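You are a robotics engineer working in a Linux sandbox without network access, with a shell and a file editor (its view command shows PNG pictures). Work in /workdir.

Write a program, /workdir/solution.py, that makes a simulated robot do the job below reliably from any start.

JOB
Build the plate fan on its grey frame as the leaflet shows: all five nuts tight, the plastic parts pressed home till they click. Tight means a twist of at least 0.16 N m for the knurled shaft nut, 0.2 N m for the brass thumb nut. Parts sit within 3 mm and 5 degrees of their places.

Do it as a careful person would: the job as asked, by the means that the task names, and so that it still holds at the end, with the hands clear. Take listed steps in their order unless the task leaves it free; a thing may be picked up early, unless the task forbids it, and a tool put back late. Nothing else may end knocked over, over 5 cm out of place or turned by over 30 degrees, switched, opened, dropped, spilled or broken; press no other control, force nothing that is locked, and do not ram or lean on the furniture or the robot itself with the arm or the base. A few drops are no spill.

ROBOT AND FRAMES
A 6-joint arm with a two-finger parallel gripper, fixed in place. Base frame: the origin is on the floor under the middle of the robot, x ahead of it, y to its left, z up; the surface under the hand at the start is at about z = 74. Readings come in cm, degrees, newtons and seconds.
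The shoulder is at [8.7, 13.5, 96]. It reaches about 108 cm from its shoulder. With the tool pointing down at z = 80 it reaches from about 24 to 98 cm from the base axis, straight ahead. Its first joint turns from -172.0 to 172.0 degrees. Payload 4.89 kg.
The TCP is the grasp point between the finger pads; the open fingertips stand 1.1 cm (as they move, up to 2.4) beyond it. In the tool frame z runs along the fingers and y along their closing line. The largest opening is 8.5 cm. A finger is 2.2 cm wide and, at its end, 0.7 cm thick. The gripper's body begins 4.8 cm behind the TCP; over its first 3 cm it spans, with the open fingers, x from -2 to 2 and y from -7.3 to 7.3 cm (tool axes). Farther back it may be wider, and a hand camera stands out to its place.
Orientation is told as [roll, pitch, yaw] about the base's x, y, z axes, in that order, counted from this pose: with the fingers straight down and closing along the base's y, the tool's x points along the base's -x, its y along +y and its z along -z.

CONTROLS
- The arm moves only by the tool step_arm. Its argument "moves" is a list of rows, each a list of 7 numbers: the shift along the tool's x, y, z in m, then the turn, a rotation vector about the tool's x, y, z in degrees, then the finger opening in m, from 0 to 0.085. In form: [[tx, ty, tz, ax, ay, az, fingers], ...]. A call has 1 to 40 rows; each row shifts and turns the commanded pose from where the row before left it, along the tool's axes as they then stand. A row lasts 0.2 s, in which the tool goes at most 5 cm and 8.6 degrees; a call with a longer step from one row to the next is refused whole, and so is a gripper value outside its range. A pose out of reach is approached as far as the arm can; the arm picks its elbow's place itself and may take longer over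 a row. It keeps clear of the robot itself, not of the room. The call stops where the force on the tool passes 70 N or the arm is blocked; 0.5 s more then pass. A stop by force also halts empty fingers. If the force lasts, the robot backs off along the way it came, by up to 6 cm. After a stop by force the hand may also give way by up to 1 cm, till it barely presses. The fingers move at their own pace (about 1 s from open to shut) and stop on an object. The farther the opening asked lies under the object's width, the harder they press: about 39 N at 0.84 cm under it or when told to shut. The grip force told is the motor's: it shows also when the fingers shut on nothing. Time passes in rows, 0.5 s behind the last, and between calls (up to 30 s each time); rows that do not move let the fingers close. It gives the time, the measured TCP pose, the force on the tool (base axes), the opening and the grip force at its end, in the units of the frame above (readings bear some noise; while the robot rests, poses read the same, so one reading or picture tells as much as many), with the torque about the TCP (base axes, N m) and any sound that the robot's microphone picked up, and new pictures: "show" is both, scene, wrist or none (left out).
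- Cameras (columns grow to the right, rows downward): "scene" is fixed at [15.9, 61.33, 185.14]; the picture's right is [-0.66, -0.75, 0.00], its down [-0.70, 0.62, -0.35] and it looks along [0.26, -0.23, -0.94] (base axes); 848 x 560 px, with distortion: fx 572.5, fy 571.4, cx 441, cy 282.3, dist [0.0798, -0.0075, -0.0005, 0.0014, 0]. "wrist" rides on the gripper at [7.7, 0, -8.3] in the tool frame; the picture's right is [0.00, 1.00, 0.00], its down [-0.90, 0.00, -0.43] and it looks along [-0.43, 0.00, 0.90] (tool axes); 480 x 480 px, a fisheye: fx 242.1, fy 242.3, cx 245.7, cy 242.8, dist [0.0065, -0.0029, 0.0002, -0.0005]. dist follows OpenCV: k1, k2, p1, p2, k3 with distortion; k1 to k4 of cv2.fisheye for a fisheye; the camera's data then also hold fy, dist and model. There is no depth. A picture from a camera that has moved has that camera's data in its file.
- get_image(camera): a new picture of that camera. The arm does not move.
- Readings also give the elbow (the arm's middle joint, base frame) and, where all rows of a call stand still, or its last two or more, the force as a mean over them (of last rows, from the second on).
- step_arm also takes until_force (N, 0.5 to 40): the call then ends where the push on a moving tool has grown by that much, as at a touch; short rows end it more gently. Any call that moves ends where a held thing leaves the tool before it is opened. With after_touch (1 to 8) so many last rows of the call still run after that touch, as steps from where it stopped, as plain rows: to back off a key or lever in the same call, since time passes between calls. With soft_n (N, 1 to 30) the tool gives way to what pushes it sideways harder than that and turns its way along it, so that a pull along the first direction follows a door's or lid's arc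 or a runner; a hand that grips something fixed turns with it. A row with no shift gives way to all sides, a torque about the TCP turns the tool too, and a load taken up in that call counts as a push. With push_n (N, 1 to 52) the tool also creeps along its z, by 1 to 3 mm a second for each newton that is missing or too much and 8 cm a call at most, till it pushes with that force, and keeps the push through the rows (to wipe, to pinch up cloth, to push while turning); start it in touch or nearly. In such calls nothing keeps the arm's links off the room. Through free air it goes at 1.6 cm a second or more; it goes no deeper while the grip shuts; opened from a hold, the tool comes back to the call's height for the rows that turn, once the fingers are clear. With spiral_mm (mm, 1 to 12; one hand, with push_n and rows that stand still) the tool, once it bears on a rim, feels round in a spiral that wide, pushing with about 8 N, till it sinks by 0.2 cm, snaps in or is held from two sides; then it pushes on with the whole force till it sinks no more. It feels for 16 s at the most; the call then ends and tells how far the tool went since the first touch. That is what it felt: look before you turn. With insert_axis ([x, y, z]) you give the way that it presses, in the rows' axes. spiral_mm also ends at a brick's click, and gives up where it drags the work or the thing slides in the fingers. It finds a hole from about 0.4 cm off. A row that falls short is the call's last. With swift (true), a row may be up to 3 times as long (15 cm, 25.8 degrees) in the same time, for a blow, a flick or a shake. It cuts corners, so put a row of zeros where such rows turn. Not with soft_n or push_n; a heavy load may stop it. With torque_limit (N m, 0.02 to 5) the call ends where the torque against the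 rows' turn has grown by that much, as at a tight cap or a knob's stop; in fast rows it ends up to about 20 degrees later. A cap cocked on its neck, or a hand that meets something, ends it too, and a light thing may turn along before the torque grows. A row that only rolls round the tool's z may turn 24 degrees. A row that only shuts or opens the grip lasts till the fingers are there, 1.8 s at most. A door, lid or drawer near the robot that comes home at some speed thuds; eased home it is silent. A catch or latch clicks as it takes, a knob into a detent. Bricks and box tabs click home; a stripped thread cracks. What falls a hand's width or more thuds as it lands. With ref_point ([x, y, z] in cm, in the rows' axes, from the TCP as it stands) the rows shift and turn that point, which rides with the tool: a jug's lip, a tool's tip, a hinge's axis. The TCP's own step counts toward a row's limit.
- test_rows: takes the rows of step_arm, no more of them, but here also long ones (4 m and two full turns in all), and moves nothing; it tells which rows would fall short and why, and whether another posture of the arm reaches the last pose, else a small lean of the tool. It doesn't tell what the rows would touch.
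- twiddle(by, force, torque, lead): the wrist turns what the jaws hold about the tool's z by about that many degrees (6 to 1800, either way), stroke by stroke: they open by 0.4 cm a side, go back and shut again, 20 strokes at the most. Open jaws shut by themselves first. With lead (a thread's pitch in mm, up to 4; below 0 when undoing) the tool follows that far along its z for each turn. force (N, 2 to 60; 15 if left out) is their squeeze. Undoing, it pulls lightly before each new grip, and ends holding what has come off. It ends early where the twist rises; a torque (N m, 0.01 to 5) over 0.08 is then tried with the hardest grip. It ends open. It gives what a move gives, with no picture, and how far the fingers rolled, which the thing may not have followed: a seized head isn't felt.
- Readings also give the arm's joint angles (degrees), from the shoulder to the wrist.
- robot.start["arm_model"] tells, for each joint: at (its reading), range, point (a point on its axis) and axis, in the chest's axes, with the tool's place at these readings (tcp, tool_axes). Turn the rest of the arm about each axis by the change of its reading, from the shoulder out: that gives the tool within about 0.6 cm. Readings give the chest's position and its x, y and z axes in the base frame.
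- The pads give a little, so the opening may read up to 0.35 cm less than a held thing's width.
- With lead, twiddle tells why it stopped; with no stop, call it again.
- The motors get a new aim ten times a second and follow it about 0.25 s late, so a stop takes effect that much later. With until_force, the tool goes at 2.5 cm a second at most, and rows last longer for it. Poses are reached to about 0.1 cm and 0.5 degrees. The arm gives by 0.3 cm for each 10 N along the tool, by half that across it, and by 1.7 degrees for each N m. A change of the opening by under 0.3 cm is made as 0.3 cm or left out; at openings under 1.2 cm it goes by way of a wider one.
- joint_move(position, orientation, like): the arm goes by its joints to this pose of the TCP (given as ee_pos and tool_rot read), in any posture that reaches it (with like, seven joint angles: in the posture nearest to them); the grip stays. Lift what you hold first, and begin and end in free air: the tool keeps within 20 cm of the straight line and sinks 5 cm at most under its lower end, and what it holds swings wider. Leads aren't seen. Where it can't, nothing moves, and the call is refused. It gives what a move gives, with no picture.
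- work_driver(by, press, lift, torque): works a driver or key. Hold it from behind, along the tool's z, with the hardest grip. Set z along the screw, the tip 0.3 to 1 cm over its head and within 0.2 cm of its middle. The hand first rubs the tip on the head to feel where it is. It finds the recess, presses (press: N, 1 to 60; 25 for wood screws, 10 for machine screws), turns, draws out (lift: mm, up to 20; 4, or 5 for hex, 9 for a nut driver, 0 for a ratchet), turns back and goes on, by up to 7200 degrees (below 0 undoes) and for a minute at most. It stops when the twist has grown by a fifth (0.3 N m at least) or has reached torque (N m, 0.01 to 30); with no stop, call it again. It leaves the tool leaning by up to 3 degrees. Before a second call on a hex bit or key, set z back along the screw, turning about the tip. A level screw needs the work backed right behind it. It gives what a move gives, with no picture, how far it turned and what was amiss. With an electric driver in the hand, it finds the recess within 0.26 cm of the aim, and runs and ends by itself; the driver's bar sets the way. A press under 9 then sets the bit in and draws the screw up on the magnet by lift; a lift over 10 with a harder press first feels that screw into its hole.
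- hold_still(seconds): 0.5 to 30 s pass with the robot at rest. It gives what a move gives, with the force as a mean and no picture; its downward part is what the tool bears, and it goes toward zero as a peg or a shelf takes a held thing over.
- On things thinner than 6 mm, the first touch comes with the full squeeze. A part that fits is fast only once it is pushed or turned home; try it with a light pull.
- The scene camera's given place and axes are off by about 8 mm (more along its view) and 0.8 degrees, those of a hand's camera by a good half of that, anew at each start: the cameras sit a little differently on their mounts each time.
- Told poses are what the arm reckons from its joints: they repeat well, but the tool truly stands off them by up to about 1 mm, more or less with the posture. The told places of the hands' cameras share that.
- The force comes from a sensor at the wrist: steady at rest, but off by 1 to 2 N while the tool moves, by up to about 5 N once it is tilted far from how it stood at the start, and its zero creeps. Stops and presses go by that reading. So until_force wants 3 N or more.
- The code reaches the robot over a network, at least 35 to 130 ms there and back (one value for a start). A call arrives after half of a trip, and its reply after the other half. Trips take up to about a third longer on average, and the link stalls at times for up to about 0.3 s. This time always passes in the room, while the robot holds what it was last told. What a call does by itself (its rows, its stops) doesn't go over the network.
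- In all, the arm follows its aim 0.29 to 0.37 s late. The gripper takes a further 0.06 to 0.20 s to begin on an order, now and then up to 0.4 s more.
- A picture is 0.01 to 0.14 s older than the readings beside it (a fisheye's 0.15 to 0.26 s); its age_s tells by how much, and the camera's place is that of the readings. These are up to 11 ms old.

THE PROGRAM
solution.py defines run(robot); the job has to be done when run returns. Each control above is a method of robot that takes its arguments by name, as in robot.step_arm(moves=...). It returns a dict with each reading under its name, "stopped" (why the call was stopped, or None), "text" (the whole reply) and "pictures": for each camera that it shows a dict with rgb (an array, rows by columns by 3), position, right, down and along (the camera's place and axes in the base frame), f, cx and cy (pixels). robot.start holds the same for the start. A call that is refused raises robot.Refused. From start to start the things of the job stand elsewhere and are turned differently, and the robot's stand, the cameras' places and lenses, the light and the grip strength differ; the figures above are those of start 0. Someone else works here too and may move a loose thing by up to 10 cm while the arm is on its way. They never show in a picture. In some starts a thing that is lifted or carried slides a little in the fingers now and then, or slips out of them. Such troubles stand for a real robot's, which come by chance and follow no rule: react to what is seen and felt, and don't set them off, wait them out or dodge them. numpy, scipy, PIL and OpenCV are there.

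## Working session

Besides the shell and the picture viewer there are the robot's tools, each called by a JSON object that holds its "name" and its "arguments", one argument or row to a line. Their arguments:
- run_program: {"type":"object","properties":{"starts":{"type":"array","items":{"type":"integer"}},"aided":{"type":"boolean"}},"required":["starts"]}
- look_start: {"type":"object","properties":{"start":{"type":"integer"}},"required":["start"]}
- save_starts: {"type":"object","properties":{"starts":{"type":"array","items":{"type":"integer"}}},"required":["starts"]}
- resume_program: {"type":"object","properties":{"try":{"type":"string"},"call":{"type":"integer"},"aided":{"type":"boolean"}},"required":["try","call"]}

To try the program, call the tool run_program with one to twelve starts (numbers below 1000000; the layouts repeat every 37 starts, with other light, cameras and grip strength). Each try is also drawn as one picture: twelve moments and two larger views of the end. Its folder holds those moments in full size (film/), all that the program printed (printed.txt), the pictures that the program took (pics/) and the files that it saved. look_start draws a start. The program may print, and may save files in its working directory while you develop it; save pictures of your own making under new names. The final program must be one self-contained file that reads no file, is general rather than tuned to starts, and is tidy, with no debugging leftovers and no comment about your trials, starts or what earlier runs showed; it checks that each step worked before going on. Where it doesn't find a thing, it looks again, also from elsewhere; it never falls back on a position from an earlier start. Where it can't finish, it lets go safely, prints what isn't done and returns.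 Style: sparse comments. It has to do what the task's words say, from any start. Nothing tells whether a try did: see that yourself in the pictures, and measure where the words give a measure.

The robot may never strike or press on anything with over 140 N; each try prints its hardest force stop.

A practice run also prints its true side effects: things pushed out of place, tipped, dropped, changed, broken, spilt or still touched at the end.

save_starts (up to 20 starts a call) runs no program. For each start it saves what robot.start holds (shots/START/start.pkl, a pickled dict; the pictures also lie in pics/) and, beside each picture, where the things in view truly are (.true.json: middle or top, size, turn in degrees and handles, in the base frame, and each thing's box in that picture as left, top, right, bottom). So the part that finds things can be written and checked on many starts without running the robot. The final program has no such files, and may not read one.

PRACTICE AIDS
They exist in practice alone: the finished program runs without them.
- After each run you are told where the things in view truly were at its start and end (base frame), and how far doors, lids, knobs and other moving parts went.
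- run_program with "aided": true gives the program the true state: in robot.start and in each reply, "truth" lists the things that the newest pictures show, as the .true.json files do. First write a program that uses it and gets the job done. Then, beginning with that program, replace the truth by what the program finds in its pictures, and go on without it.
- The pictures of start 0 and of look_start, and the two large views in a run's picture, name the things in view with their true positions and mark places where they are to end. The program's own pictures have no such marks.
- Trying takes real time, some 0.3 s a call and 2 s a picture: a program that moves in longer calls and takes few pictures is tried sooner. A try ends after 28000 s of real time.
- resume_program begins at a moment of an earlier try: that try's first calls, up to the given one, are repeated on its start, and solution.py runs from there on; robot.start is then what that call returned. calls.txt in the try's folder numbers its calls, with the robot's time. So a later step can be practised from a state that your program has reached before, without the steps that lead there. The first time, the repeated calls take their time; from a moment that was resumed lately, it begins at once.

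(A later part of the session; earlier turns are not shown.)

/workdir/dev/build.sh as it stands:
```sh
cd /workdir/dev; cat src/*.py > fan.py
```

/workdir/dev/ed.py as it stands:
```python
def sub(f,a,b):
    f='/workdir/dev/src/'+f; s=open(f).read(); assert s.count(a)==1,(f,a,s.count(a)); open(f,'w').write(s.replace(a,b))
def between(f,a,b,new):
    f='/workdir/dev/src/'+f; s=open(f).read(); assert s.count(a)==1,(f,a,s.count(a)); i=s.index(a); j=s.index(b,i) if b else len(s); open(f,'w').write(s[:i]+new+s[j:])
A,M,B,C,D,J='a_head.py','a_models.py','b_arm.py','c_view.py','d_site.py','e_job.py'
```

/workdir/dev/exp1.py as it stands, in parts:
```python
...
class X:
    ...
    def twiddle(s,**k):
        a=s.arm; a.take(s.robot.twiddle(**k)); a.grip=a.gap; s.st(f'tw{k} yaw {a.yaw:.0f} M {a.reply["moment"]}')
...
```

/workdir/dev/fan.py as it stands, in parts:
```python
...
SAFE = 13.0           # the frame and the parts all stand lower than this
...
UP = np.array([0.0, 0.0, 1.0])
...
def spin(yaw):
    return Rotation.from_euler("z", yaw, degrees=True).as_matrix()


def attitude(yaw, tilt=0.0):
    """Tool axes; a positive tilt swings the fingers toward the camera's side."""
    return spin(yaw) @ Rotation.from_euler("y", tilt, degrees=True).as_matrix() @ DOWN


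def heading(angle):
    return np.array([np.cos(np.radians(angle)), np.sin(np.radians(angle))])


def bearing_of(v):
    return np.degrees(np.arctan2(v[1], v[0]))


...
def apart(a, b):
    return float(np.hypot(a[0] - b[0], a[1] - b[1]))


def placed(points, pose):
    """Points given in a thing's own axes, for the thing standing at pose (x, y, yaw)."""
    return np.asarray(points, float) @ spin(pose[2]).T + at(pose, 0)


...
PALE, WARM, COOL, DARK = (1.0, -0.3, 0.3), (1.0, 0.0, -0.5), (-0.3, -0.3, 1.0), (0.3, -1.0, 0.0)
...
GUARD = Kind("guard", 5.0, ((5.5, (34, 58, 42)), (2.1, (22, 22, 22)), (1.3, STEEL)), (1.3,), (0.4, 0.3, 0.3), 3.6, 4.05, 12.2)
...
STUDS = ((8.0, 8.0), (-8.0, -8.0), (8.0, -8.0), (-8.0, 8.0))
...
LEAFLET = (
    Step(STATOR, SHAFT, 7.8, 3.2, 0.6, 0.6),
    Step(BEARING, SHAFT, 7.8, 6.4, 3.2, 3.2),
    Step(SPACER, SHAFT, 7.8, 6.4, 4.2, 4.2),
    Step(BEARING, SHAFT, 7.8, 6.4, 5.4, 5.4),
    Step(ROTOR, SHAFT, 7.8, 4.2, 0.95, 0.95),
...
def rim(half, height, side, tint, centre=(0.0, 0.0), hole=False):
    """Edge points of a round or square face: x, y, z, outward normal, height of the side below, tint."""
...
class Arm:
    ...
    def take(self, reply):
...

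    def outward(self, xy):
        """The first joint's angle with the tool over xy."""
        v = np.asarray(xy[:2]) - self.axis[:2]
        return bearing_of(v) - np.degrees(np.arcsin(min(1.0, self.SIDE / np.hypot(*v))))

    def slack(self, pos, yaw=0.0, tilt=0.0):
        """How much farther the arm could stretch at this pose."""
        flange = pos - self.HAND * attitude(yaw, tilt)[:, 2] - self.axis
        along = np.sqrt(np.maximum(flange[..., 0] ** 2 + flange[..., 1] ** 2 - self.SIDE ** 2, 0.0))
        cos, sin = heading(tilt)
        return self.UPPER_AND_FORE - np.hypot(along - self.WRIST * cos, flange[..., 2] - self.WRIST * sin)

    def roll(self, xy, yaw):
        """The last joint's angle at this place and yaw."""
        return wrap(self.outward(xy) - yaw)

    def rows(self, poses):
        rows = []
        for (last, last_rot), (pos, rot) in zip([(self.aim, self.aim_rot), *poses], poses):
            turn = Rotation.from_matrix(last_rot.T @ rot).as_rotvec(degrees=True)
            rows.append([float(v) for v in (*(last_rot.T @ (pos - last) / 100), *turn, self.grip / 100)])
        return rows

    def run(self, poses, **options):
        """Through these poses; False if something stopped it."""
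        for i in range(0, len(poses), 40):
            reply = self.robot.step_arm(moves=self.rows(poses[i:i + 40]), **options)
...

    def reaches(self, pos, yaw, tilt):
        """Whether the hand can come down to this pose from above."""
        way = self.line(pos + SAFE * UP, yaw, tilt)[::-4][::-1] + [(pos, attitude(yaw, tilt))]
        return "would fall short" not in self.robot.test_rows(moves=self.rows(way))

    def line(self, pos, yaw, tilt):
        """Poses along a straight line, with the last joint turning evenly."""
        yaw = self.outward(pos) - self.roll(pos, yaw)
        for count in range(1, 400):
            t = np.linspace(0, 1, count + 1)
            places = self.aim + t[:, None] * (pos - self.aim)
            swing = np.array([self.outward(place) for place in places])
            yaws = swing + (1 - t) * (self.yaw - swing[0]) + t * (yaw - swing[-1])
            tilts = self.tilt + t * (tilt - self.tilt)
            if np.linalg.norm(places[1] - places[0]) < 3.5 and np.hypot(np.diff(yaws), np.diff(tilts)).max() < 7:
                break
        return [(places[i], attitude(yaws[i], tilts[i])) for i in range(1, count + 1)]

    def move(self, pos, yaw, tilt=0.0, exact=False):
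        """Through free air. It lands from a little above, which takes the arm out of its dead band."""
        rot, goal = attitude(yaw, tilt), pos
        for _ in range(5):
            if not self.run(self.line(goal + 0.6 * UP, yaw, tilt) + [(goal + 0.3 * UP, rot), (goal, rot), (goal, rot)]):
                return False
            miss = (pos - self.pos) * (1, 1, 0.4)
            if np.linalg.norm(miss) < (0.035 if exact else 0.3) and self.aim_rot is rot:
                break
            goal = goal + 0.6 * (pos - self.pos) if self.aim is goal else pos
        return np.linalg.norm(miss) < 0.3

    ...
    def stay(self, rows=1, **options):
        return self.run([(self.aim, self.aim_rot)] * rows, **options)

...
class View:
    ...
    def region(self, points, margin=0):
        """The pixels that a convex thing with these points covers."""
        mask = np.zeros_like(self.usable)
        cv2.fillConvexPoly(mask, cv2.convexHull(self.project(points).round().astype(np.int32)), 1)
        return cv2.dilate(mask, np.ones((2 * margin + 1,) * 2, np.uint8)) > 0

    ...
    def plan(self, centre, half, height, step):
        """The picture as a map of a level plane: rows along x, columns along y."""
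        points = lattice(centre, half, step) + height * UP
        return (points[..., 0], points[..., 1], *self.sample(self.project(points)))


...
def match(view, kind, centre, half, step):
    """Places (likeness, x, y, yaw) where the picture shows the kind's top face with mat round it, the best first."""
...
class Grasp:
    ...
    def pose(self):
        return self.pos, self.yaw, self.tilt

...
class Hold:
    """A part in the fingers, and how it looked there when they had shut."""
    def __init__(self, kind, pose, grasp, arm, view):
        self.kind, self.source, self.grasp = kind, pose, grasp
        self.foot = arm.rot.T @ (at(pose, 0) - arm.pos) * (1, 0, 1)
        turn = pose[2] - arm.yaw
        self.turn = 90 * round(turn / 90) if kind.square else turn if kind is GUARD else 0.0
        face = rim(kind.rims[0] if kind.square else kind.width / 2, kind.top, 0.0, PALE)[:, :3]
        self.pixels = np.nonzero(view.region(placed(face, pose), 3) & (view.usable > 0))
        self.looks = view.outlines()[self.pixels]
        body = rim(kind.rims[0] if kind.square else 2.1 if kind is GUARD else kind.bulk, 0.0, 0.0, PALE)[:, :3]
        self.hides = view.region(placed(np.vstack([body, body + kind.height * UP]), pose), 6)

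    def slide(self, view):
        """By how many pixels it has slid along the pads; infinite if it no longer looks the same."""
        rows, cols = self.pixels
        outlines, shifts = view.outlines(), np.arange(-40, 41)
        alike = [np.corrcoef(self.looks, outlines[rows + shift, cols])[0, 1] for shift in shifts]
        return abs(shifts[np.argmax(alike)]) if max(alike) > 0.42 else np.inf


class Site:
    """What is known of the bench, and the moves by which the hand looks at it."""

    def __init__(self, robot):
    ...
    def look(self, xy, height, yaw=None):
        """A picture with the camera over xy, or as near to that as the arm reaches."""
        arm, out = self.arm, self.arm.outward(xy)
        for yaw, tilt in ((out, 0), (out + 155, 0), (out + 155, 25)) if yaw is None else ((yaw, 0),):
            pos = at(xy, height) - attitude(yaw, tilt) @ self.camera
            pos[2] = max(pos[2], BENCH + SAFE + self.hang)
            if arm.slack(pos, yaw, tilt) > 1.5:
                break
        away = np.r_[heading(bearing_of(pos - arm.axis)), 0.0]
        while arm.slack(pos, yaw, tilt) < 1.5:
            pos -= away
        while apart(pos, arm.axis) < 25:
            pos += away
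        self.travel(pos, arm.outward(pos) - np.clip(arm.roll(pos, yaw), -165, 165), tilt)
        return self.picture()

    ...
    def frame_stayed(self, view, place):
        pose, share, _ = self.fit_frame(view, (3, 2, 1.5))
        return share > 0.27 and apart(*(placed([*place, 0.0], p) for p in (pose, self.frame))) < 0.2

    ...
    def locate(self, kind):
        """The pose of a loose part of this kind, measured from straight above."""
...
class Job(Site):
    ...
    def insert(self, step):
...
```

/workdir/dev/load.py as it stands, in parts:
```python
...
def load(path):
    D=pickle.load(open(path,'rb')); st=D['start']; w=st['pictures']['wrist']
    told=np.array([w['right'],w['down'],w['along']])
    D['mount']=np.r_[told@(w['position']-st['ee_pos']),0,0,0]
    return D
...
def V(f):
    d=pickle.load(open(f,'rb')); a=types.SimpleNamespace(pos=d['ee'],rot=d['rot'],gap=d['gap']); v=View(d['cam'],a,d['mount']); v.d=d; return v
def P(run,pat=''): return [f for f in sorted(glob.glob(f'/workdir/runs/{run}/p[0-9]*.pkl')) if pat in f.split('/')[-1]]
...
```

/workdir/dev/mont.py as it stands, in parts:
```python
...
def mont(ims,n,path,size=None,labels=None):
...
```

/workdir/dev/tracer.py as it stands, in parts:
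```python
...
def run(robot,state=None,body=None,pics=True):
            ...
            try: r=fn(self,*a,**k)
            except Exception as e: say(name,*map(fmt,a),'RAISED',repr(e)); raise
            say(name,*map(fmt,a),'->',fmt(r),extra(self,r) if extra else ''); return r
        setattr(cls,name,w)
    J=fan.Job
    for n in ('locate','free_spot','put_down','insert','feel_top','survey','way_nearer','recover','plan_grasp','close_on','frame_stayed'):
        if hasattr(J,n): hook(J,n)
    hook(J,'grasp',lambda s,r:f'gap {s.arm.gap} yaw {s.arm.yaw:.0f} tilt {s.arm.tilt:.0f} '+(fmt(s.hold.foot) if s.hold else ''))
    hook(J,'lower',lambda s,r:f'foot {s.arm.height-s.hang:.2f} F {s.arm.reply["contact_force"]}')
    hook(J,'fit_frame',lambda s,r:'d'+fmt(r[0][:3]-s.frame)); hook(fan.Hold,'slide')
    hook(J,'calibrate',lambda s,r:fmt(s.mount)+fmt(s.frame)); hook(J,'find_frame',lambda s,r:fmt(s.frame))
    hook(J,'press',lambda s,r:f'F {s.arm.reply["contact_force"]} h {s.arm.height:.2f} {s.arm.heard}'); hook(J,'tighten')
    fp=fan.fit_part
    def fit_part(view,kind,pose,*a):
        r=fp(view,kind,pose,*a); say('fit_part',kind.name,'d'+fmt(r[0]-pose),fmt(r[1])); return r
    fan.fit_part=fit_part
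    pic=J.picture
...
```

```bash
cd /workdir/dev; cat mont.py; grep -n "locate\|SLIP" ../runs/018_start6/events.txt | sed -n 7,12p; grep -n "locate" ../runs/017_start7/events.txt | tail -5; grep -n "locate\|SLIP" ../runs/018_start41/events.txt | tail -7; python3 - <<'E'
import pickle,glob
d=pickle.load(open(sorted(glob.glob('/workdir/runs/018_start6/p*locate.pkl'))[0],'rb'))
for q in d['truth'][:3]: print(q)
names=set()
for f in sorted(glob.glob('/workdir/runs/018_start6/p*.pkl'))[:40]:
    for q in pickle.load(open(f,'rb'))['truth']: names.add((q['name'],tuple(q['size'])))
print(sorted(names))
E
```

```text
import numpy as np, cv2
def mont(ims,n,path,size=None,labels=None):
    if size: ims=[cv2.resize(i,(size,size) if np.isscalar(size) else size,interpolation=cv2.INTER_CUBIC) for i in ims]
    ims=[np.ascontiguousarray(i if i.ndim==3 else np.dstack([i]*3)).astype('u1') for i in ims]
    h=max(i.shape[0] for i in ims);w=max(i.shape[1] for i in ims)
    M=np.zeros(((len(ims)+n-1)//n*h,n*w,3),'u1')
    for k,i in enumerate(ims):
        i=i.copy()
        if labels: cv2.putText(i,str(labels[k]),(2,12),0,.42,(255,255,0),1,cv2.LINE_AA)
        M[k//n*h:k//n*h+i.shape[0],k%n*w:k%n*w+i.shape[1]]=i
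    cv2.imwrite(path,M[...,::-1])
86:225 locate impeller -> (47.43 -45.93 0.00) 
101:267 locate nose cap -> (27.07 -55.57 0.00) 
107:279 SLIP False nose cap tcp (44.79 -38.43 15.75) src (27.07 -55.57 0.00) [([49.6, -41.7, 76.6], 102)]
112:316 locate nose cap -> (46.41 -43.33 0.00) 
131:369 locate nose cap -> (46.41 -43.31 0.00) 
150:421 locate nose cap -> (46.42 -43.20 0.00) 
156:421 locate terminal block -> (62.71 21.88 91.30) 
164:443 locate terminal block -> (72.50 21.77 87.34) 
172:468 locate terminal block -> (66.35 27.82 105.32) 
180:490 locate terminal block -> (60.49 22.06 75.15) 
188:515 locate terminal block -> (54.75 27.77 75.47) 
186:495 locate sleeve -> (42.80 52.02 0.00) 
199:527 locate sleeve -> (35.05 86.93 0.00) 
207:557 locate sleeve -> (31.20 80.21 0.00) 
212:573 SLIP False sleeve tcp (31.25 80.12 17.00) src (31.20 80.21 0.00) [([33.0, 69.9, 75.8], 0), ([34.4, 80.1, 74.8], 90), ([52.3, 49.2, 81.4], 0), ([40.1, 64.9, 75.8], 0)]
217:580 locate sleeve -> (33.03 69.83 0.00) 
230:607 locate sleeve -> (40.08 64.82 0.00) 
245:771 locate sleeve RAISED Failed('no sleeve was found')
{'name': 'plate fan frame', 'centre': [62.0, -21.6, 79.5], 'size': [26.2, 20.0, 11.0], 'yaw': -142.0, 'tilt': 0, 'foot_top_z': [74.0, 85.0]}
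{'name': 'small stator', 'centre': [37.7, -22.0, 75.2], 'size': [5.2, 5.2, 2.4], 'yaw': 56.0, 'tilt': 0, 'foot_top_z': [74.0, 76.4]}
{'name': 'sealed bearing', 'centre': [66.5, 2.8, 74.5], 'size': [3.2, 3.2, 1.0], 'yaw': 96.0, 'tilt': 0, 'foot_top_z': [74.0, 75.0]}
[('blue impeller', (14.5, 14.8, 3.2)), ('brass spacer', (1.9, 1.9, 1.2)), ('brass thumb nut', (2.4, 2.4, 1.5)), ('guard sleeve', (1.6, 1.6, 3.6)), ('knurled shaft nut', (2.7, 2.7, 1.5)), ('plate fan frame', (26.2, 20.0, 11.0)), ('sealed bearing', (3.2, 3.2, 1.0)), ('small capacitor', (3.6, 2.0, 2.6)), ('small rotor', (6.1, 6.1, 5.7)), ('small stator', (5.2, 5.2, 2.4)), ('small wire guard', (17.8, 17.8, 5.0)), ('terminal block', (3.0, 1.8, 2.2)), ('terminal cover', (5.4, 7.8, 3.9)), ('white nose cap', (5.2, 5.2, 2.0))]
```

```bash
cd /workdir/dev; cat > t1.py <<'E'
from load import *
ims=[];lab=[]
def add(f,name,half=3.5,h=None,near=None):
    v=V(f); ts=[q for q in v.d['truth'] if name in q['name']]
    if not ts: return
    t=min(ts,key=lambda q:apart(q['centre'],near if near is not None else v.pos))
    x,y,rgb,seen=v.plan(t['centre'],half,(t['foot_top_z'][1]-74) if h is None else h,half/100)
    ims.append(np.clip(rgb,0,255).astype('u1')); lab.append(f"{f.split('/')[-2][-7:]} {f.split('/')[-1][1:5]} t{t['tilt']} d{apart(t['centre'],v.pos):.0f}")
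def best(run,name,pat,lo,hi,near=None,k=1):
    c=[]
    for f in P(run,pat):
        n=int(f.split('/')[-1][1:5])
        if lo<=n<=hi:
            d=pickle.load(open(f,'rb')); ts=[q for q in d['truth'] if name in q['name'] and (near is None or apart(q['centre'],near)<2)]
            if ts: c.append((min(apart(t['centre'],d['cam']['position']) for t in ts),f))
    for _,f in sorted(c)[:k]: add(f,name,near=near)
best('018_start6','nose cap','locate',200,270); best('018_start6','nose cap','locate',280,320)
for r in ('018_start37','018_start38','018_start39','018_start40'): best(r,'nose cap','locate',0,999)
best('017_start7','terminal block','locate',0,400);best('017_start7','terminal block','locate',400,425)
for r in ('018_start37','018_start38','018_start39','018_start40'): best(r,'terminal block','locate',0,999)
best('018_start41','sleeve','',574,999,near=(34.4,80.1)); best('018_start41','sleeve','locate',550,560)
for r in ('018_start37','018_start38','018_start39','018_start40'): best(r,'capacitor','locate',0,999)
for n in ('stator','shaft nut','thumb','spacer','cover','rotor'): best('018_start37',n,'locate',0,999)
mont(ims,6,'/workdir/a.png',200,lab)
E
python3 t1.py && echo ok
```

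```text
ok
```

View /workdir/a.png

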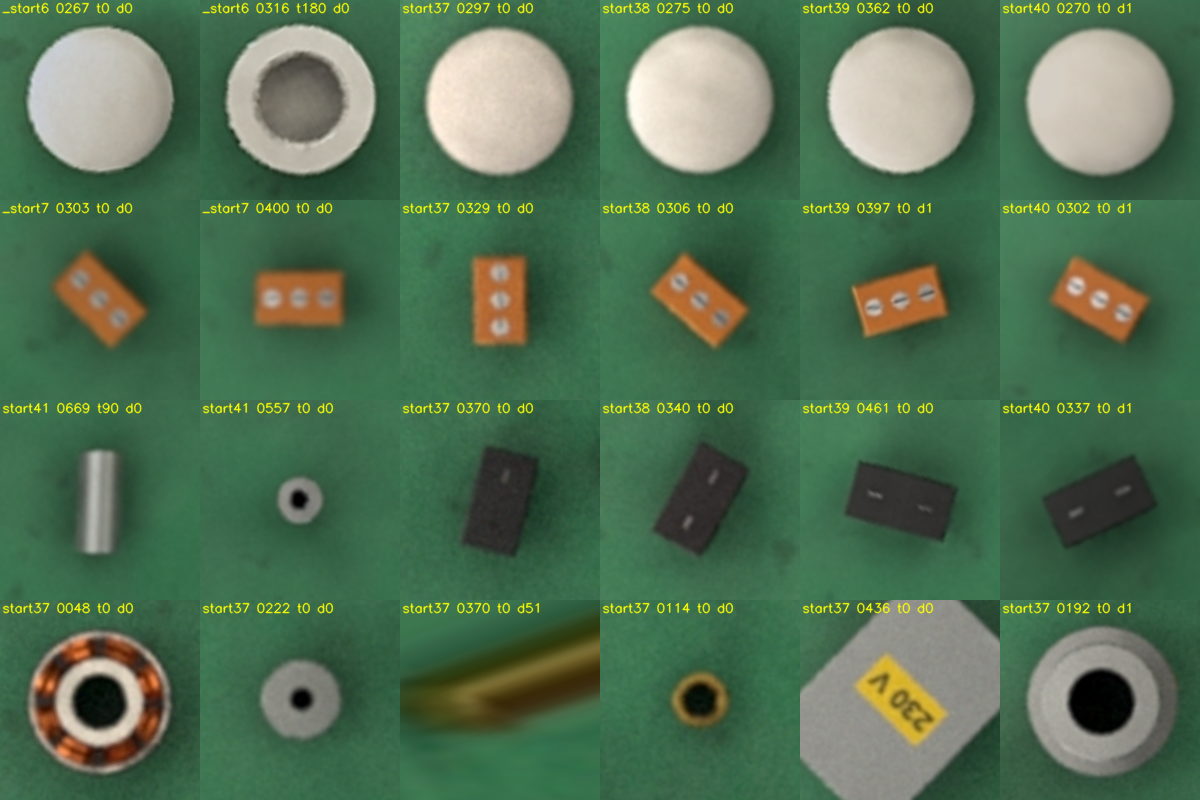

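```bash
cd /workdir/runs; grep " twid " 018_start37/log.txt | cut -c1-420 | head -4; grep -h " twid " 018*/log.txt | grep -o "|.*" | sed 's/[0-9.]\+/N/g' | sort | uniq -c; grep -h " twid " 018*/log.txt | grep "rose" | grep -o "'torque': [0-9.]*\|[0-9.]* N m" | paste -s | cut -c1-900; grep -A3 "tighten shaft" 018*/events.txt | grep fit_frame | cut -c1-140; cd ../dev; cat > t2.py <<'E'
from load import *
ims=[V(f'/workdir/runs/018_start7/{n}').rgb.clip(0,255) for n in [f.split('/')[-1] for f in P('018_start7') if 'p0636' in f or 'p0646' in f]]
mont(ims,2,'/workdir/a.png',600)
E
python3 t2.py
```

```text
244 twid  {'by': 1800, 'lead': 1.25, 'torque': 0.23} p[52.33, 42.07, 9.66] r[0.5, 0.2, -118.8] F[-0.3, -0.5, 0.2] M[0.07, 0.04, 0.04] g4.11/0.1 | fingers rolled: 1020.0 | strokes: 7
245 twid  {'by': 1800, 'lead': 1.25, 'torque': 0.23} p[52.36, 42.02, 9.52] r[-0.4, 0.0, -118.7] F[-0.0, -0.2, 0.3] M[0.02, 0.02, 0.03] g4.07/0.1 | fingers rolled: 900.0 | strokes: 6
246 twid  {'by': 1800, 'lead': 1.25, 'torque': 0.23} p[52.36, 42.03, 9.49] r[0.1, -0.1, 55.3] F[-0.2, -0.3, -0.1] M[0.06, -0.01, 0.04] g4.11/0.0 | fingers rolled: 224.0 | strokes: 4 | stopped: the twist at the wrist rose to the torque asked for
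633 twid  {'by': 1800, 'lead': 1.0, 'torque': 0.29} p[60.42, 34.09, 12.65] r[0.5, -0.5, -128.6] F[-0.7, -0.8, -0.5] M[0.13, -0.06, 0.06] g3.61/0.1 | fingers rolled: 1030.0 | strokes: 7
     95 | fingers rolled: N | strokes: N
     47 | fingers rolled: N | strokes: N | stopped: the twist at the wrist rose to the torque asked for
'torque': 0.23	'torque': 0.29	'torque': 0.29	'torque': 0.29	'torque': 0.29	'torque': 0.23	'torque': 0.29	'torque': 0.29	'torque': 0.29	'torque': 0.29	'torque': 0.23	'torque': 0.29	'torque': 0.29	'torque': 0.29	'torque': 0.29	'torque': 0.23	'torque': 0.29	'torque': 0.29	'torque': 0.29	'torque': 0.29	'torque': 0.23	'torque': 0.23	'torque': 0.29	'torque': 0.29	'torque': 0.29	'torque': 0.29	'torque': 0.23	'torque': 0.23	'torque': 0.29	'torque': 0.29	'torque': 0.29	'torque': 0.23	'torque': 0.29	'torque': 0.29	'torque': 0.29	'torque': 0.29	'torque': 0.23	'torque': 0.29	'torque': 0.29	'torque': 0.29	'torque': 0.29	'torque': 0.23	'torque': 0.23	'torque': 0.29	'torque': 0.29	'torque': 0.29	'torque': 0.29
018_start37/events.txt-252 fit_frame view -> ((52.40 42.07 270.46) 0.94 555) d(-0.02 0.03 -0.02)
018_start38/events.txt-229 fit_frame view -> ((59.62 35.91 274.03) 0.93 548) d(0.02 0.04 0.07)
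018_start39/events.txt-326 fit_frame view -> ((55.20 34.48 270.85) 0.93 550) d(-0.02 0.01 0.06)
018_start40/events.txt-227 fit_frame view -> ((56.17 40.29 264.39) 0.96 562) d(-0.02 0.03 0.03)
018_start41/events.txt-234 fit_frame view -> ((60.31 41.17 90.05) 0.95 558) d(-0.07 -0.02 0.09)
018_start42/events.txt-237 fit_frame view -> ((51.85 41.76 269.23) 0.94 554) d(-0.01 -0.01 0.00)
018_start45/events.txt-239 fit_frame view -> ((58.06 32.47 356.61) 0.92 511) d(-0.19 -0.00 -1.97)
018_start46/events.txt-267 fit_frame view -> ((71.32 56.17 269.06) 0.91 540) d(-0.04 0.01 0.03)
018_start47/events.txt-248 fit_frame view -> ((48.35 37.33 1.54) 0.94 515) d(-0.10 -0.00 0.04)
018_start48/events.txt-239 fit_frame view -> ((51.01 52.01 269.86) 0.93 552) d(-0.02 0.02 0.00)
018_start6/events.txt-223 fit_frame view -> ((64.38 -19.65 217.86) 0.95 558) d(-0.03 0.01 -0.03)
018_start7/events.txt-305 fit_frame view -> ((48.69 58.92 314.79) 0.94 554) d(-0.03 0.03 0.01)
```

View /workdir/a.png

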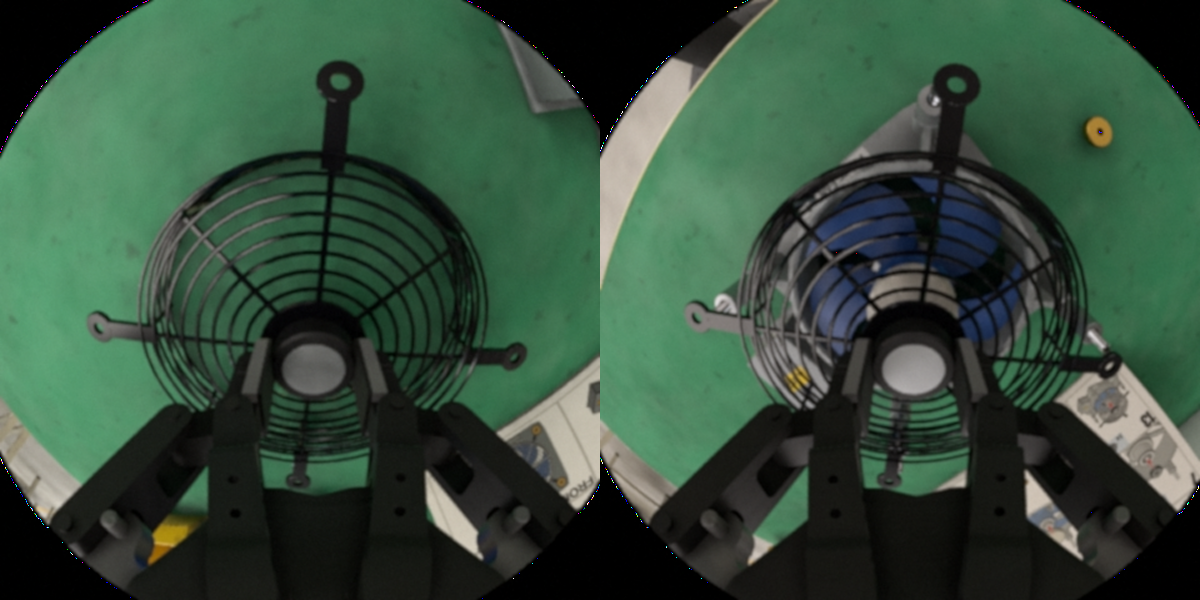

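```bash
cd /workdir/dev; cp -r src src_v2; python3 - <<'E'
from ed import *
between(B,'    def outward(self, xy):','    def roll(','''    def outward(self, xy):
        """The first joint's angle with the tool over xy."""
        v = np.moveaxis(np.asarray(xy)[..., :2] - self.axis[:2], -1, 0)
        return bearing_of(v) - np.degrees(np.arcsin(np.minimum(1.0, self.SIDE / np.hypot(*v))))

    def wrist(self, pos, yaw, tilt):
        """Where the forearm ends at this pose: how far out from the shoulder and how far above it."""
        fingers = attitude(yaw, tilt)[:, 2]
        flange = pos - self.HAND * fingers
        cos, sin = heading(self.outward(flange))
        x, y, z = np.moveaxis(flange - self.axis, -1, 0)
        lean = np.arctan2(fingers[0] * cos + fingers[1] * sin, -fingers[2])
        return x * cos + y * sin - self.WRIST * np.cos(lean), z - self.WRIST * np.sin(lean)

    def slack(self, pos, yaw=0.0, tilt=0.0):
        """How much farther the arm could stretch at this pose."""
        return self.UPPER_AND_FORE - np.hypot(*self.wrist(pos, yaw, tilt))

    def drawn_in(self, pos, yaw, tilt, spare):
        """The place, drawn toward the first joint until the arm reaches it."""
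        away = np.r_[heading(bearing_of(pos - self.axis)), 0.0]
        for _ in range(6):
            pos = pos - away * max(spare - self.slack(pos, yaw, tilt), 0.0)
        return pos

''')
between(B,'    def reaches(','    def move(','''    def reaches(self, pos, yaw, tilt):
        """Whether the hand can come down to this pose from above."""
        way = self.line(pos + SAFE * UP, yaw, tilt)
        way = way[::-(len(way) // 38 + 1)][::-1] + [(pos, attitude(yaw, tilt))]
        return "would fall short" not in self.robot.test_rows(moves=self.rows(way))

    def line(self, pos, yaw, tilt):
        """Poses along a line that is straight where the arm reaches, with the last joint turning evenly."""
        yaw = self.outward(pos) - self.roll(pos, yaw)
        spare = min(self.slack(pos, yaw, tilt), self.slack(self.aim, self.yaw, self.tilt), 1.0)
        count = 1
        while True:
            t = np.linspace(0, 1, count + 1)
            places = self.aim + t[:, None] * (pos - self.aim)
            swing = self.outward(places)
            yaws = swing + (1 - t) * (self.yaw - swing[0]) + t * (yaw - swing[-1])
            tilts = self.tilt + t * (tilt - self.tilt)
            for i in range(1, count):
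                places[i] = self.drawn_in(places[i], yaws[i], tilts[i], spare)
            if np.linalg.norm(np.diff(places, axis=0), axis=1).max() < 3.5 and np.hypot(np.diff(yaws), np.diff(tilts)).max() < 7:
                return [(places[i], attitude(yaws[i], tilts[i])) for i in range(1, count + 1)]
            count += 1 + count // 8

''')
sub(D,'''        away = np.r_[heading(bearing_of(pos - arm.axis)), 0.0]
        while arm.slack(pos, yaw, tilt) < 1.5:
            pos -= away
        while apart(pos, arm.axis) < 25:
            pos += away
''','''        pos = arm.drawn_in(pos, yaw, tilt, 1.5)
        pos[:2] += heading(bearing_of(pos - arm.axis)) * max(25 - apart(pos, arm.axis), 0.0)
''')
sub(D,"for p in (pose, self.frame))) < 0.2","for p in (pose, self.frame))) < 0.35")
between(C,'        face = rim(kind.rims[0] if kind.square else kind.width / 2','        body = rim(','''        faces = [rim(kind.rims[0] if kind.square else kind.width / 2, kind.top, 0.0, PALE)[:, :3]]
        if kind is GUARD:
            lug = min(STUDS, key=lambda stud: apart(placed([*stud, 0.0], pose), view.pos))
            faces.append(rim(0.86, 3.55, 0.0, PALE, lug)[:, :3])
        self.marks = [np.nonzero(view.region(placed(face, pose), 3) & (view.usable > 0)) for face in faces]
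        self.looks = view.outlines()
''')
between(C,'    def slide(self, view):',None,'''    def slide(self, view):
        """By how many pixels it has slid in the fingers; infinite if it no longer looks the same."""
        outlines, slides = np.pad(view.outlines(), 6), []
        shifts = np.indices((13, 13)).reshape(2, -1).T
        for rows, cols in self.marks:
            alike = [np.corrcoef(self.looks[rows, cols], outlines[rows + down, cols + right])[0, 1] for down, right in shifts]
            slides.append(np.abs(shifts[np.argmax(alike)] - 6).max() if max(alike) > 0.42 else np.inf)
        return max(slides)


''')
E
sh build.sh; cat > t3.py <<'E'
from load import *
import re
K={q.kind.name:q.kind for q in LEAFLET}
for d in sorted(glob.glob('/workdir/runs/01[78]*')):
    L=open(d+'/events.txt').read().split('\n'); out=[]; h=None
    for l in L:
        m=re.match(r'(\d+) grasp (.*?) \((\S+) (\S+) (\S+)\) .*-> True',l)
        if m:
            n=int(m[1]); f=[f for f in P(d.split('/')[-1],'grasp') if int(f.split('/')[-1][1:5])<=n][-1]; v=V(f)
            a=types.SimpleNamespace(pos=v.d['ee'],rot=v.d['rot'],yaw=0)
            h=Hold(K[m[2]],np.array([float(x) for x in m.groups()[2:]]),None,a,v)
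        m=re.match(r'(\d+) slide view -> (\S+)',l)
        if m:
            v=V(f'{d}/p{int(m[1]):04d}_insert.pkl'); s=h.slide(v)
            if h.kind is GUARD:
                o=np.pad(v.outlines(),6); r,c=h.marks[1]; sh=np.indices((13,13)).reshape(2,-1).T
                al=[np.corrcoef(h.looks[r,c],o[r+a,c+b])[0,1] for a,b in sh]; out.append(f'G{sh[np.argmax(al)]-6} {max(al):.2f}')
            if str(s)!=m[2]: out.append(f'{h.kind.name}:{m[2]}>{s}')
    print(d[-11:],out)
E
python3 t3.py
```

```text
017_start10 []
/017_start2 []
/017_start3 ['spacer:0>1']
/017_start6 ['bearing:0>1']
/017_start7 []
/017_start9 []
018_start37 ['spacer:0>1', 'bearing:0>1', 'G[0 0] 0.71']
018_start38 ['bearing:0>1', 'G[0 0] 0.94']
018_start39 ['bearing:0>1', 'spacer:0>1', 'G[0 0] 0.74']
018_start40 ['bearing:0>1', 'G[0 0] 0.64']
018_start41 ['spacer:0>1', 'cover:7>6']
018_start42 ['bearing:0>1', 'G[0 0] 0.93']
018_start45 []
018_start46 ['G[0 0] 0.90']
018_start47 ['spacer:0>1', 'sleeve:0>1', 'G[0 0] 0.72']
018_start48 ['G[0 0] 0.69']
/018_start6 ['bearing:0>1']
/018_start7 ['sleeve:0>1', 'G[-5  3] 0.09', 'guard:0>inf']
```

```bash
cd /workdir/dev; python3 - <<'E'
from ed import *
between(C,'    def slide(self, view):',None,'''    def slide(self, view):
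        """By how many pixels it has slid in the fingers; infinite if it no longer looks the same."""
        outlines, slides = view.outlines(), []
        shifts = np.indices((49, 13)).reshape(2, -1).T - (24, 6)
        for rows, cols in self.marks:
            alike = [np.corrcoef(self.looks[rows, cols], outlines[rows + down, cols + right])[0, 1] for down, right in shifts]
            slides.append(np.abs(shifts[np.argmax(alike)]).max() if max(alike) > 0.42 else np.inf)
        return max(slides)


''')
E
sh build.sh; cat > x_nut.py <<'E'
from fan import *
def body(job,say):
    arm=job.arm
    def rep(t): print(t,f'yaw {arm.yaw:.2f} h {arm.height:.2f}',arm.reply['moment'],arm.reply['contact_force'],arm.gap,arm.reply.get('heard',''),arm.reply['stopped'])
    rep('start')
    r=arm.take(job.robot.twiddle(by=1800,lead=1.25,torque=0.1)); print(r['text'].split('fingers rolled')[1][:200]); arm.grip=arm.gap; rep('tw')
    arm.stay(3); rep('open')
    arm.fingers(1.0); rep('shut')
    arm.stay(4,push_n=8); rep('push')
    for i in range(30):
        arm.run([(arm.aim,spin(-1.5*k)@arm.aim_rot) for k in (1,2,2,2)],push_n=8); rep(i)
        if abs(arm.reply['moment'][2])>0.4: break
    arm.stay(5); rep('stay')
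    arm.fingers(4); rep('open')
E
cat > /workdir/solution.py <<'E'
import sys
sys.path.insert(0,'/workdir/dev')
def run(robot):
    import tracer,x_nut,glob
    tracer.run(robot,state=sorted(glob.glob('/workdir/runs/018_start37/state2*.pkl'))[0],body=x_nut.body)
E
sed -n 244,248p ../runs/018_start37/calls.txt | cut -c1-150
```

```text
244 576.0 s twiddle
245 640.0 s twiddle
246 676.6 s twiddle
247 678.0 s step_arm
248 679.3 s step_arm
```

{"name": "resume_program", "arguments": {
  "try": "018_start37",
  "call": 245,
  "aided": true
}}

```text
start 37: the program ran to its end; ended at 716 s after 26 calls; force stops 0; side effects: none; picture: runs/019_start37/film.png
truly, at the start (base frame, cm): plate fan frame middle [52.4, 38.9, 79.5], turned -90.0 degrees; small stator middle [67.8, 27.6, 75.2], turned 156.0 degrees; sealed bearing middle [32.4, 67.3, 74.5], turned 96.0 degrees; sealed bearing middle [35.0, 18.6, 74.5], turned -179.0 degrees; brass spacer middle [41.5, 57.7, 74.6], turned 90.0 degrees; small rotor middle [40.8, 3.7, 76.9], turned -118.0 degrees; guard sleeve middle [35.6, 57.8, 75.8], turned 22.0 degrees; guard sleeve middle [34.1, 44.0, 75.8], turned 156.0 degrees; guard sleeve middle [31.2, 48.3, 75.8], turned 102.0 degrees; guard sleeve middle [39.3, 64.8, 75.8], turned 145.0 degrees; small wire guard middle [59.5, 66.3, 76.5], turned -1.0 degrees; knurled shaft nut middle [35.9, 23.8, 74.8], turned 87.0 degrees; blue impeller middle [57.3, 14.1, 75.6], turned -88.0 degrees; white nose cap middle [65.0, -6.7, 75.0], turned 142.0 degrees; terminal block middle [38.1, 10.9, 75.1], turned -179.0 degrees; small capacitor middle [34.3, 30.1, 75.3], turned 166.0 degrees
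truly, at the end (base frame, cm): plate fan frame middle [52.4, 38.9, 79.5], turned -90.0 degrees; small rotor middle [52.4, 42.0, 77.8], turned -67.0 degrees; guard sleeve middle [35.6, 57.8, 75.8], turned 22.0 degrees; guard sleeve middle [34.1, 44.0, 75.8], turned 156.0 degrees; guard sleeve middle [31.2, 48.3, 75.8], turned 102.0 degrees; guard sleeve middle [39.3, 64.8, 75.8], turned 145.0 degrees; small wire guard middle [59.5, 66.3, 76.5], turned -1.0 degrees; knurled shaft nut middle [52.4, 42.0, 81.2], turned 28.0 degrees; blue impeller middle [57.3, 14.1, 75.6], turned -88.0 degrees; white nose cap middle [65.0, -6.7, 75.0], turned 142.0 degrees; terminal block middle [38.1, 10.9, 75.1], turned -179.0 degrees; small capacitor middle [34.3, 30.1, 75.3], turned 166.0 degrees; brass thumb nut middle [34.3, 81.6, 74.8], turned 15.0 degrees; brass thumb nut middle [32.9, 35.2, 74.8], turned 105.0 degrees; brass thumb nut middle [56.0, 83.1, 74.8], turned -113.0 degrees; brass thumb nut middle [43.4, 90.8, 74.8], turned -9.0 degrees
start yaw -118.70 h 9.54 [0.02, 0.02, 0.03] [0.0, -0.3, 0.3] 4.07  None
: 224.0
strokes: 4
stopped: the twist at the wrist rose to the torque asked for
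tw yaw 66.80 h 9.53 [0.01, 0.02, 0.04] [0.0, -0.1, 0.1] 4.05  the twist at the wrist rose to the torque asked for
open yaw 66.80 h 9.53 [0.03, -0.01, 0.04] [-0.2, -0.3, 0.2] 4.05  None
shut yaw 66.80 h 9.54 [0.02, 0.03, 0.04] [0.0, -0.2, 0.6] 2.73  None
push yaw 66.80 h 9.54 [-0.02, 0.08, 0.04] [-2.1, -1.4, 9.3] 2.73  None
0 yaw 64.50 h 9.54 [-0.01, 0.02, 0.25] [-1.6, -1.3, 6.9] 2.73  None
1 yaw 61.40 h 9.52 [-0.04, 0.04, 0.26] [-1.4, -0.7, 6.9] 2.73  None
2 yaw 58.20 h 9.48 [0.0, 0.01, 0.18] [-2.8, -1.8, 9.5] 2.73  None
3 yaw 55.00 h 9.45 [0.13, 0.03, 0.17] [-0.3, 0.1, 9.2] 2.73  None
4 yaw 52.10 h 9.43 [0.1, 0.0, 0.12] [-0.1, 0.2, 6.7] 2.68  None
5 yaw 49.30 h 9.38 [0.11, 0.09, 0.21] [-0.3, 0.0, 8.5] 2.68  None
6 yaw 46.40 h 9.36 [0.03, 0.05, 0.24] [-0.4, 0.7, 9.2] 2.73  None
7 yaw 43.40 h 9.35 [0.05, -0.03, 0.27] [-0.3, 1.0, 6.5] 2.73  None
8 yaw 40.50 h 9.34 [0.0, -0.02, 0.31] [-2.6, -1.2, 8.9] 2.73  None
9 yaw 37.20 h 9.33 [0.02, 0.0, 0.29] [-2.7, -2.1, 9.4] 2.73  None
10 yaw 34.40 h 9.30 [0.01, -0.02, 0.26] [-2.6, -1.3, 9.5] 2.73  None
11 yaw 31.40 h 9.28 [0.01, -0.01, 0.25] [-2.0, -1.5, 7.3] 2.73  None
12 yaw 28.20 h 9.25 [-0.02, -0.03, 0.22] [-0.3, 1.0, 7.2] 2.73  None
13 yaw 25.10 h 9.23 [0.17, 0.03, 0.21] [-0.5, -0.4, 6.7] 2.73  None
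14 yaw 22.00 h 9.20 [0.01, 0.0, 0.21] [-2.9, -2.1, 9.8] 2.68  None
15 yaw 19.30 h 9.18 [0.13, 0.02, 0.26] [-2.6, -2.1, 9.6] 2.68  None
16 yaw 16.60 h 9.17 [0.07, 0.03, 0.34] [-0.1, 0.8, 6.4] 2.68  None
17 yaw 13.50 h 9.15 [-0.02, -0.05, 0.37] [-0.6, 0.8, 6.3] 2.73  None
18 yaw 10.60 h 9.12 [-0.01, -0.01, 0.34] [-1.1, 0.9, 8.9] 2.73  None
19 yaw 7.70 h 9.09 [0.06, 0.0, 0.46] [-2.0, -1.8, 7.4] 2.73  None
stay yaw 7.70 h 9.09 [0.05, 0.01, 0.46] [-2.0, -1.7, 7.5] 2.73  None
open yaw 7.70 h 9.10 [0.12, 0.0, 0.03] [-0.3, -0.9, -0.7] 4.0  None
real 104s
```

```bash
cd /workdir/dev; python3 - <<'E'
import pickle,glob
for f in sorted(glob.glob('/workdir/runs/018_start37/p02[2-6]*.pkl')):
    d=pickle.load(open(f,'rb')); print(f.split('/')[-1],[(q['name'][-9:],q['yaw'],q['centre'][2]) for q in d['truth'] if 'shaft nut' in q['name'] or 'rotor' in q['name']])
E
sed -n '/^24[0-9] /p' ../runs/018_start37/log.txt | cut -c1-200; ls ../runs/019_start37
```

```text
p0222_locate.pkl [('all rotor', -67.0, 77.8), ('shaft nut', 87.0, 74.8)]
p0229_grasp.pkl [('all rotor', -67.0, 77.8), ('shaft nut', 87.0, 74.8)]
p0232_grasp.pkl [('all rotor', -67.0, 77.8), ('shaft nut', 87.0, 74.8)]
p0241_insert.pkl [('all rotor', -67.0, 77.8), ('shaft nut', 28.0, 83.2)]
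p0252_measure_frame.pkl [('all rotor', -67.0, 77.8), ('shaft nut', 36.0, 81.2)]
p0254_locate.pkl [('all rotor', -67.0, 77.8), ('shaft nut', 36.0, 81.2)]
p0264_grasp.pkl [('all rotor', -67.0, 77.8), ('shaft nut', 36.0, 81.2)]
p0267_grasp.pkl [('all rotor', -67.0, 77.8), ('shaft nut', 36.0, 81.2)]
240 step 4  p[52.41, 42.05, 11.15] r[0.0, -0.1, 0.4] F[-0.7, -0.6, -0.2] M[0.07, -0.09, 0.03] g2.73/33.5 | joints allow a turn about the tool's z of: [140.0, -200.0]
241 get_  {'camera': 'wrist'}
242 step 11 {'until_force': 4} p[52.42, 42.05, 9.91] r[0.0, -0.1, 0.4] F[-0.3, -0.4, 0.8] M[0.06, -0.03, 0.04] g2.73/33.8 | joints allow a turn about the tool's z of: [140.0, -200.0] | stopped in row 
243 step 3 {'push_n': 5} p[52.41, 42.05, 9.91] r[0.0, -0.1, 0.4] F[-0.7, -0.5, 3.8] M[0.01, 0.03, 0.04] g2.73/34.2 | joints allow a turn about the tool's z of: [140.0, -200.0]
244 twid  {'by': 1800, 'lead': 1.25, 'torque': 0.23} p[52.33, 42.07, 9.66] r[0.5, 0.2, -118.8] F[-0.3, -0.5, 0.2] M[0.07, 0.04, 0.04] g4.11/0.1 | fingers rolled: 1020.0 | strokes: 7
245 twid  {'by': 1800, 'lead': 1.25, 'torque': 0.23} p[52.36, 42.02, 9.52] r[-0.4, 0.0, -118.7] F[-0.0, -0.2, 0.3] M[0.02, 0.02, 0.03] g4.07/0.1 | fingers rolled: 900.0 | strokes: 6
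246 twid  {'by': 1800, 'lead': 1.25, 'torque': 0.23} p[52.36, 42.03, 9.49] r[0.1, -0.1, 55.3] F[-0.2, -0.3, -0.1] M[0.06, -0.01, 0.04] g4.11/0.0 | fingers rolled: 224.0 | strokes: 4 | stopped: the twi
247 step 3  p[52.36, 42.04, 11.75] r[0.1, -0.1, 55.3] F[0.2, -0.6, -0.5] M[0.07, 0.05, 0.04] g4.11/0.0 | joints allow a turn about the tool's z of: [200.0, -150.0]
248 step 1  p[52.36, 42.04, 11.75] r[0.1, -0.1, 55.3] F[0.2, -0.4, -0.5] M[0.06, 0.05, 0.04] g1.43/0.1 | joints allow a turn about the tool's z of: [200.0, -150.0]
249 step 12 {'until_force': 4} p[52.37, 42.01, 10.39] r[0.0, -0.1, 55.3] F[-0.1, -0.6, 0.9] M[0.1, -0.02, 0.05] g1.43/0.1 | joints allow a turn about the tool's z of: [200.0, -150.0] | stopped in row 
calls.txt
events.txt
film
film.png
log.txt
printed.txt
solution.py
```

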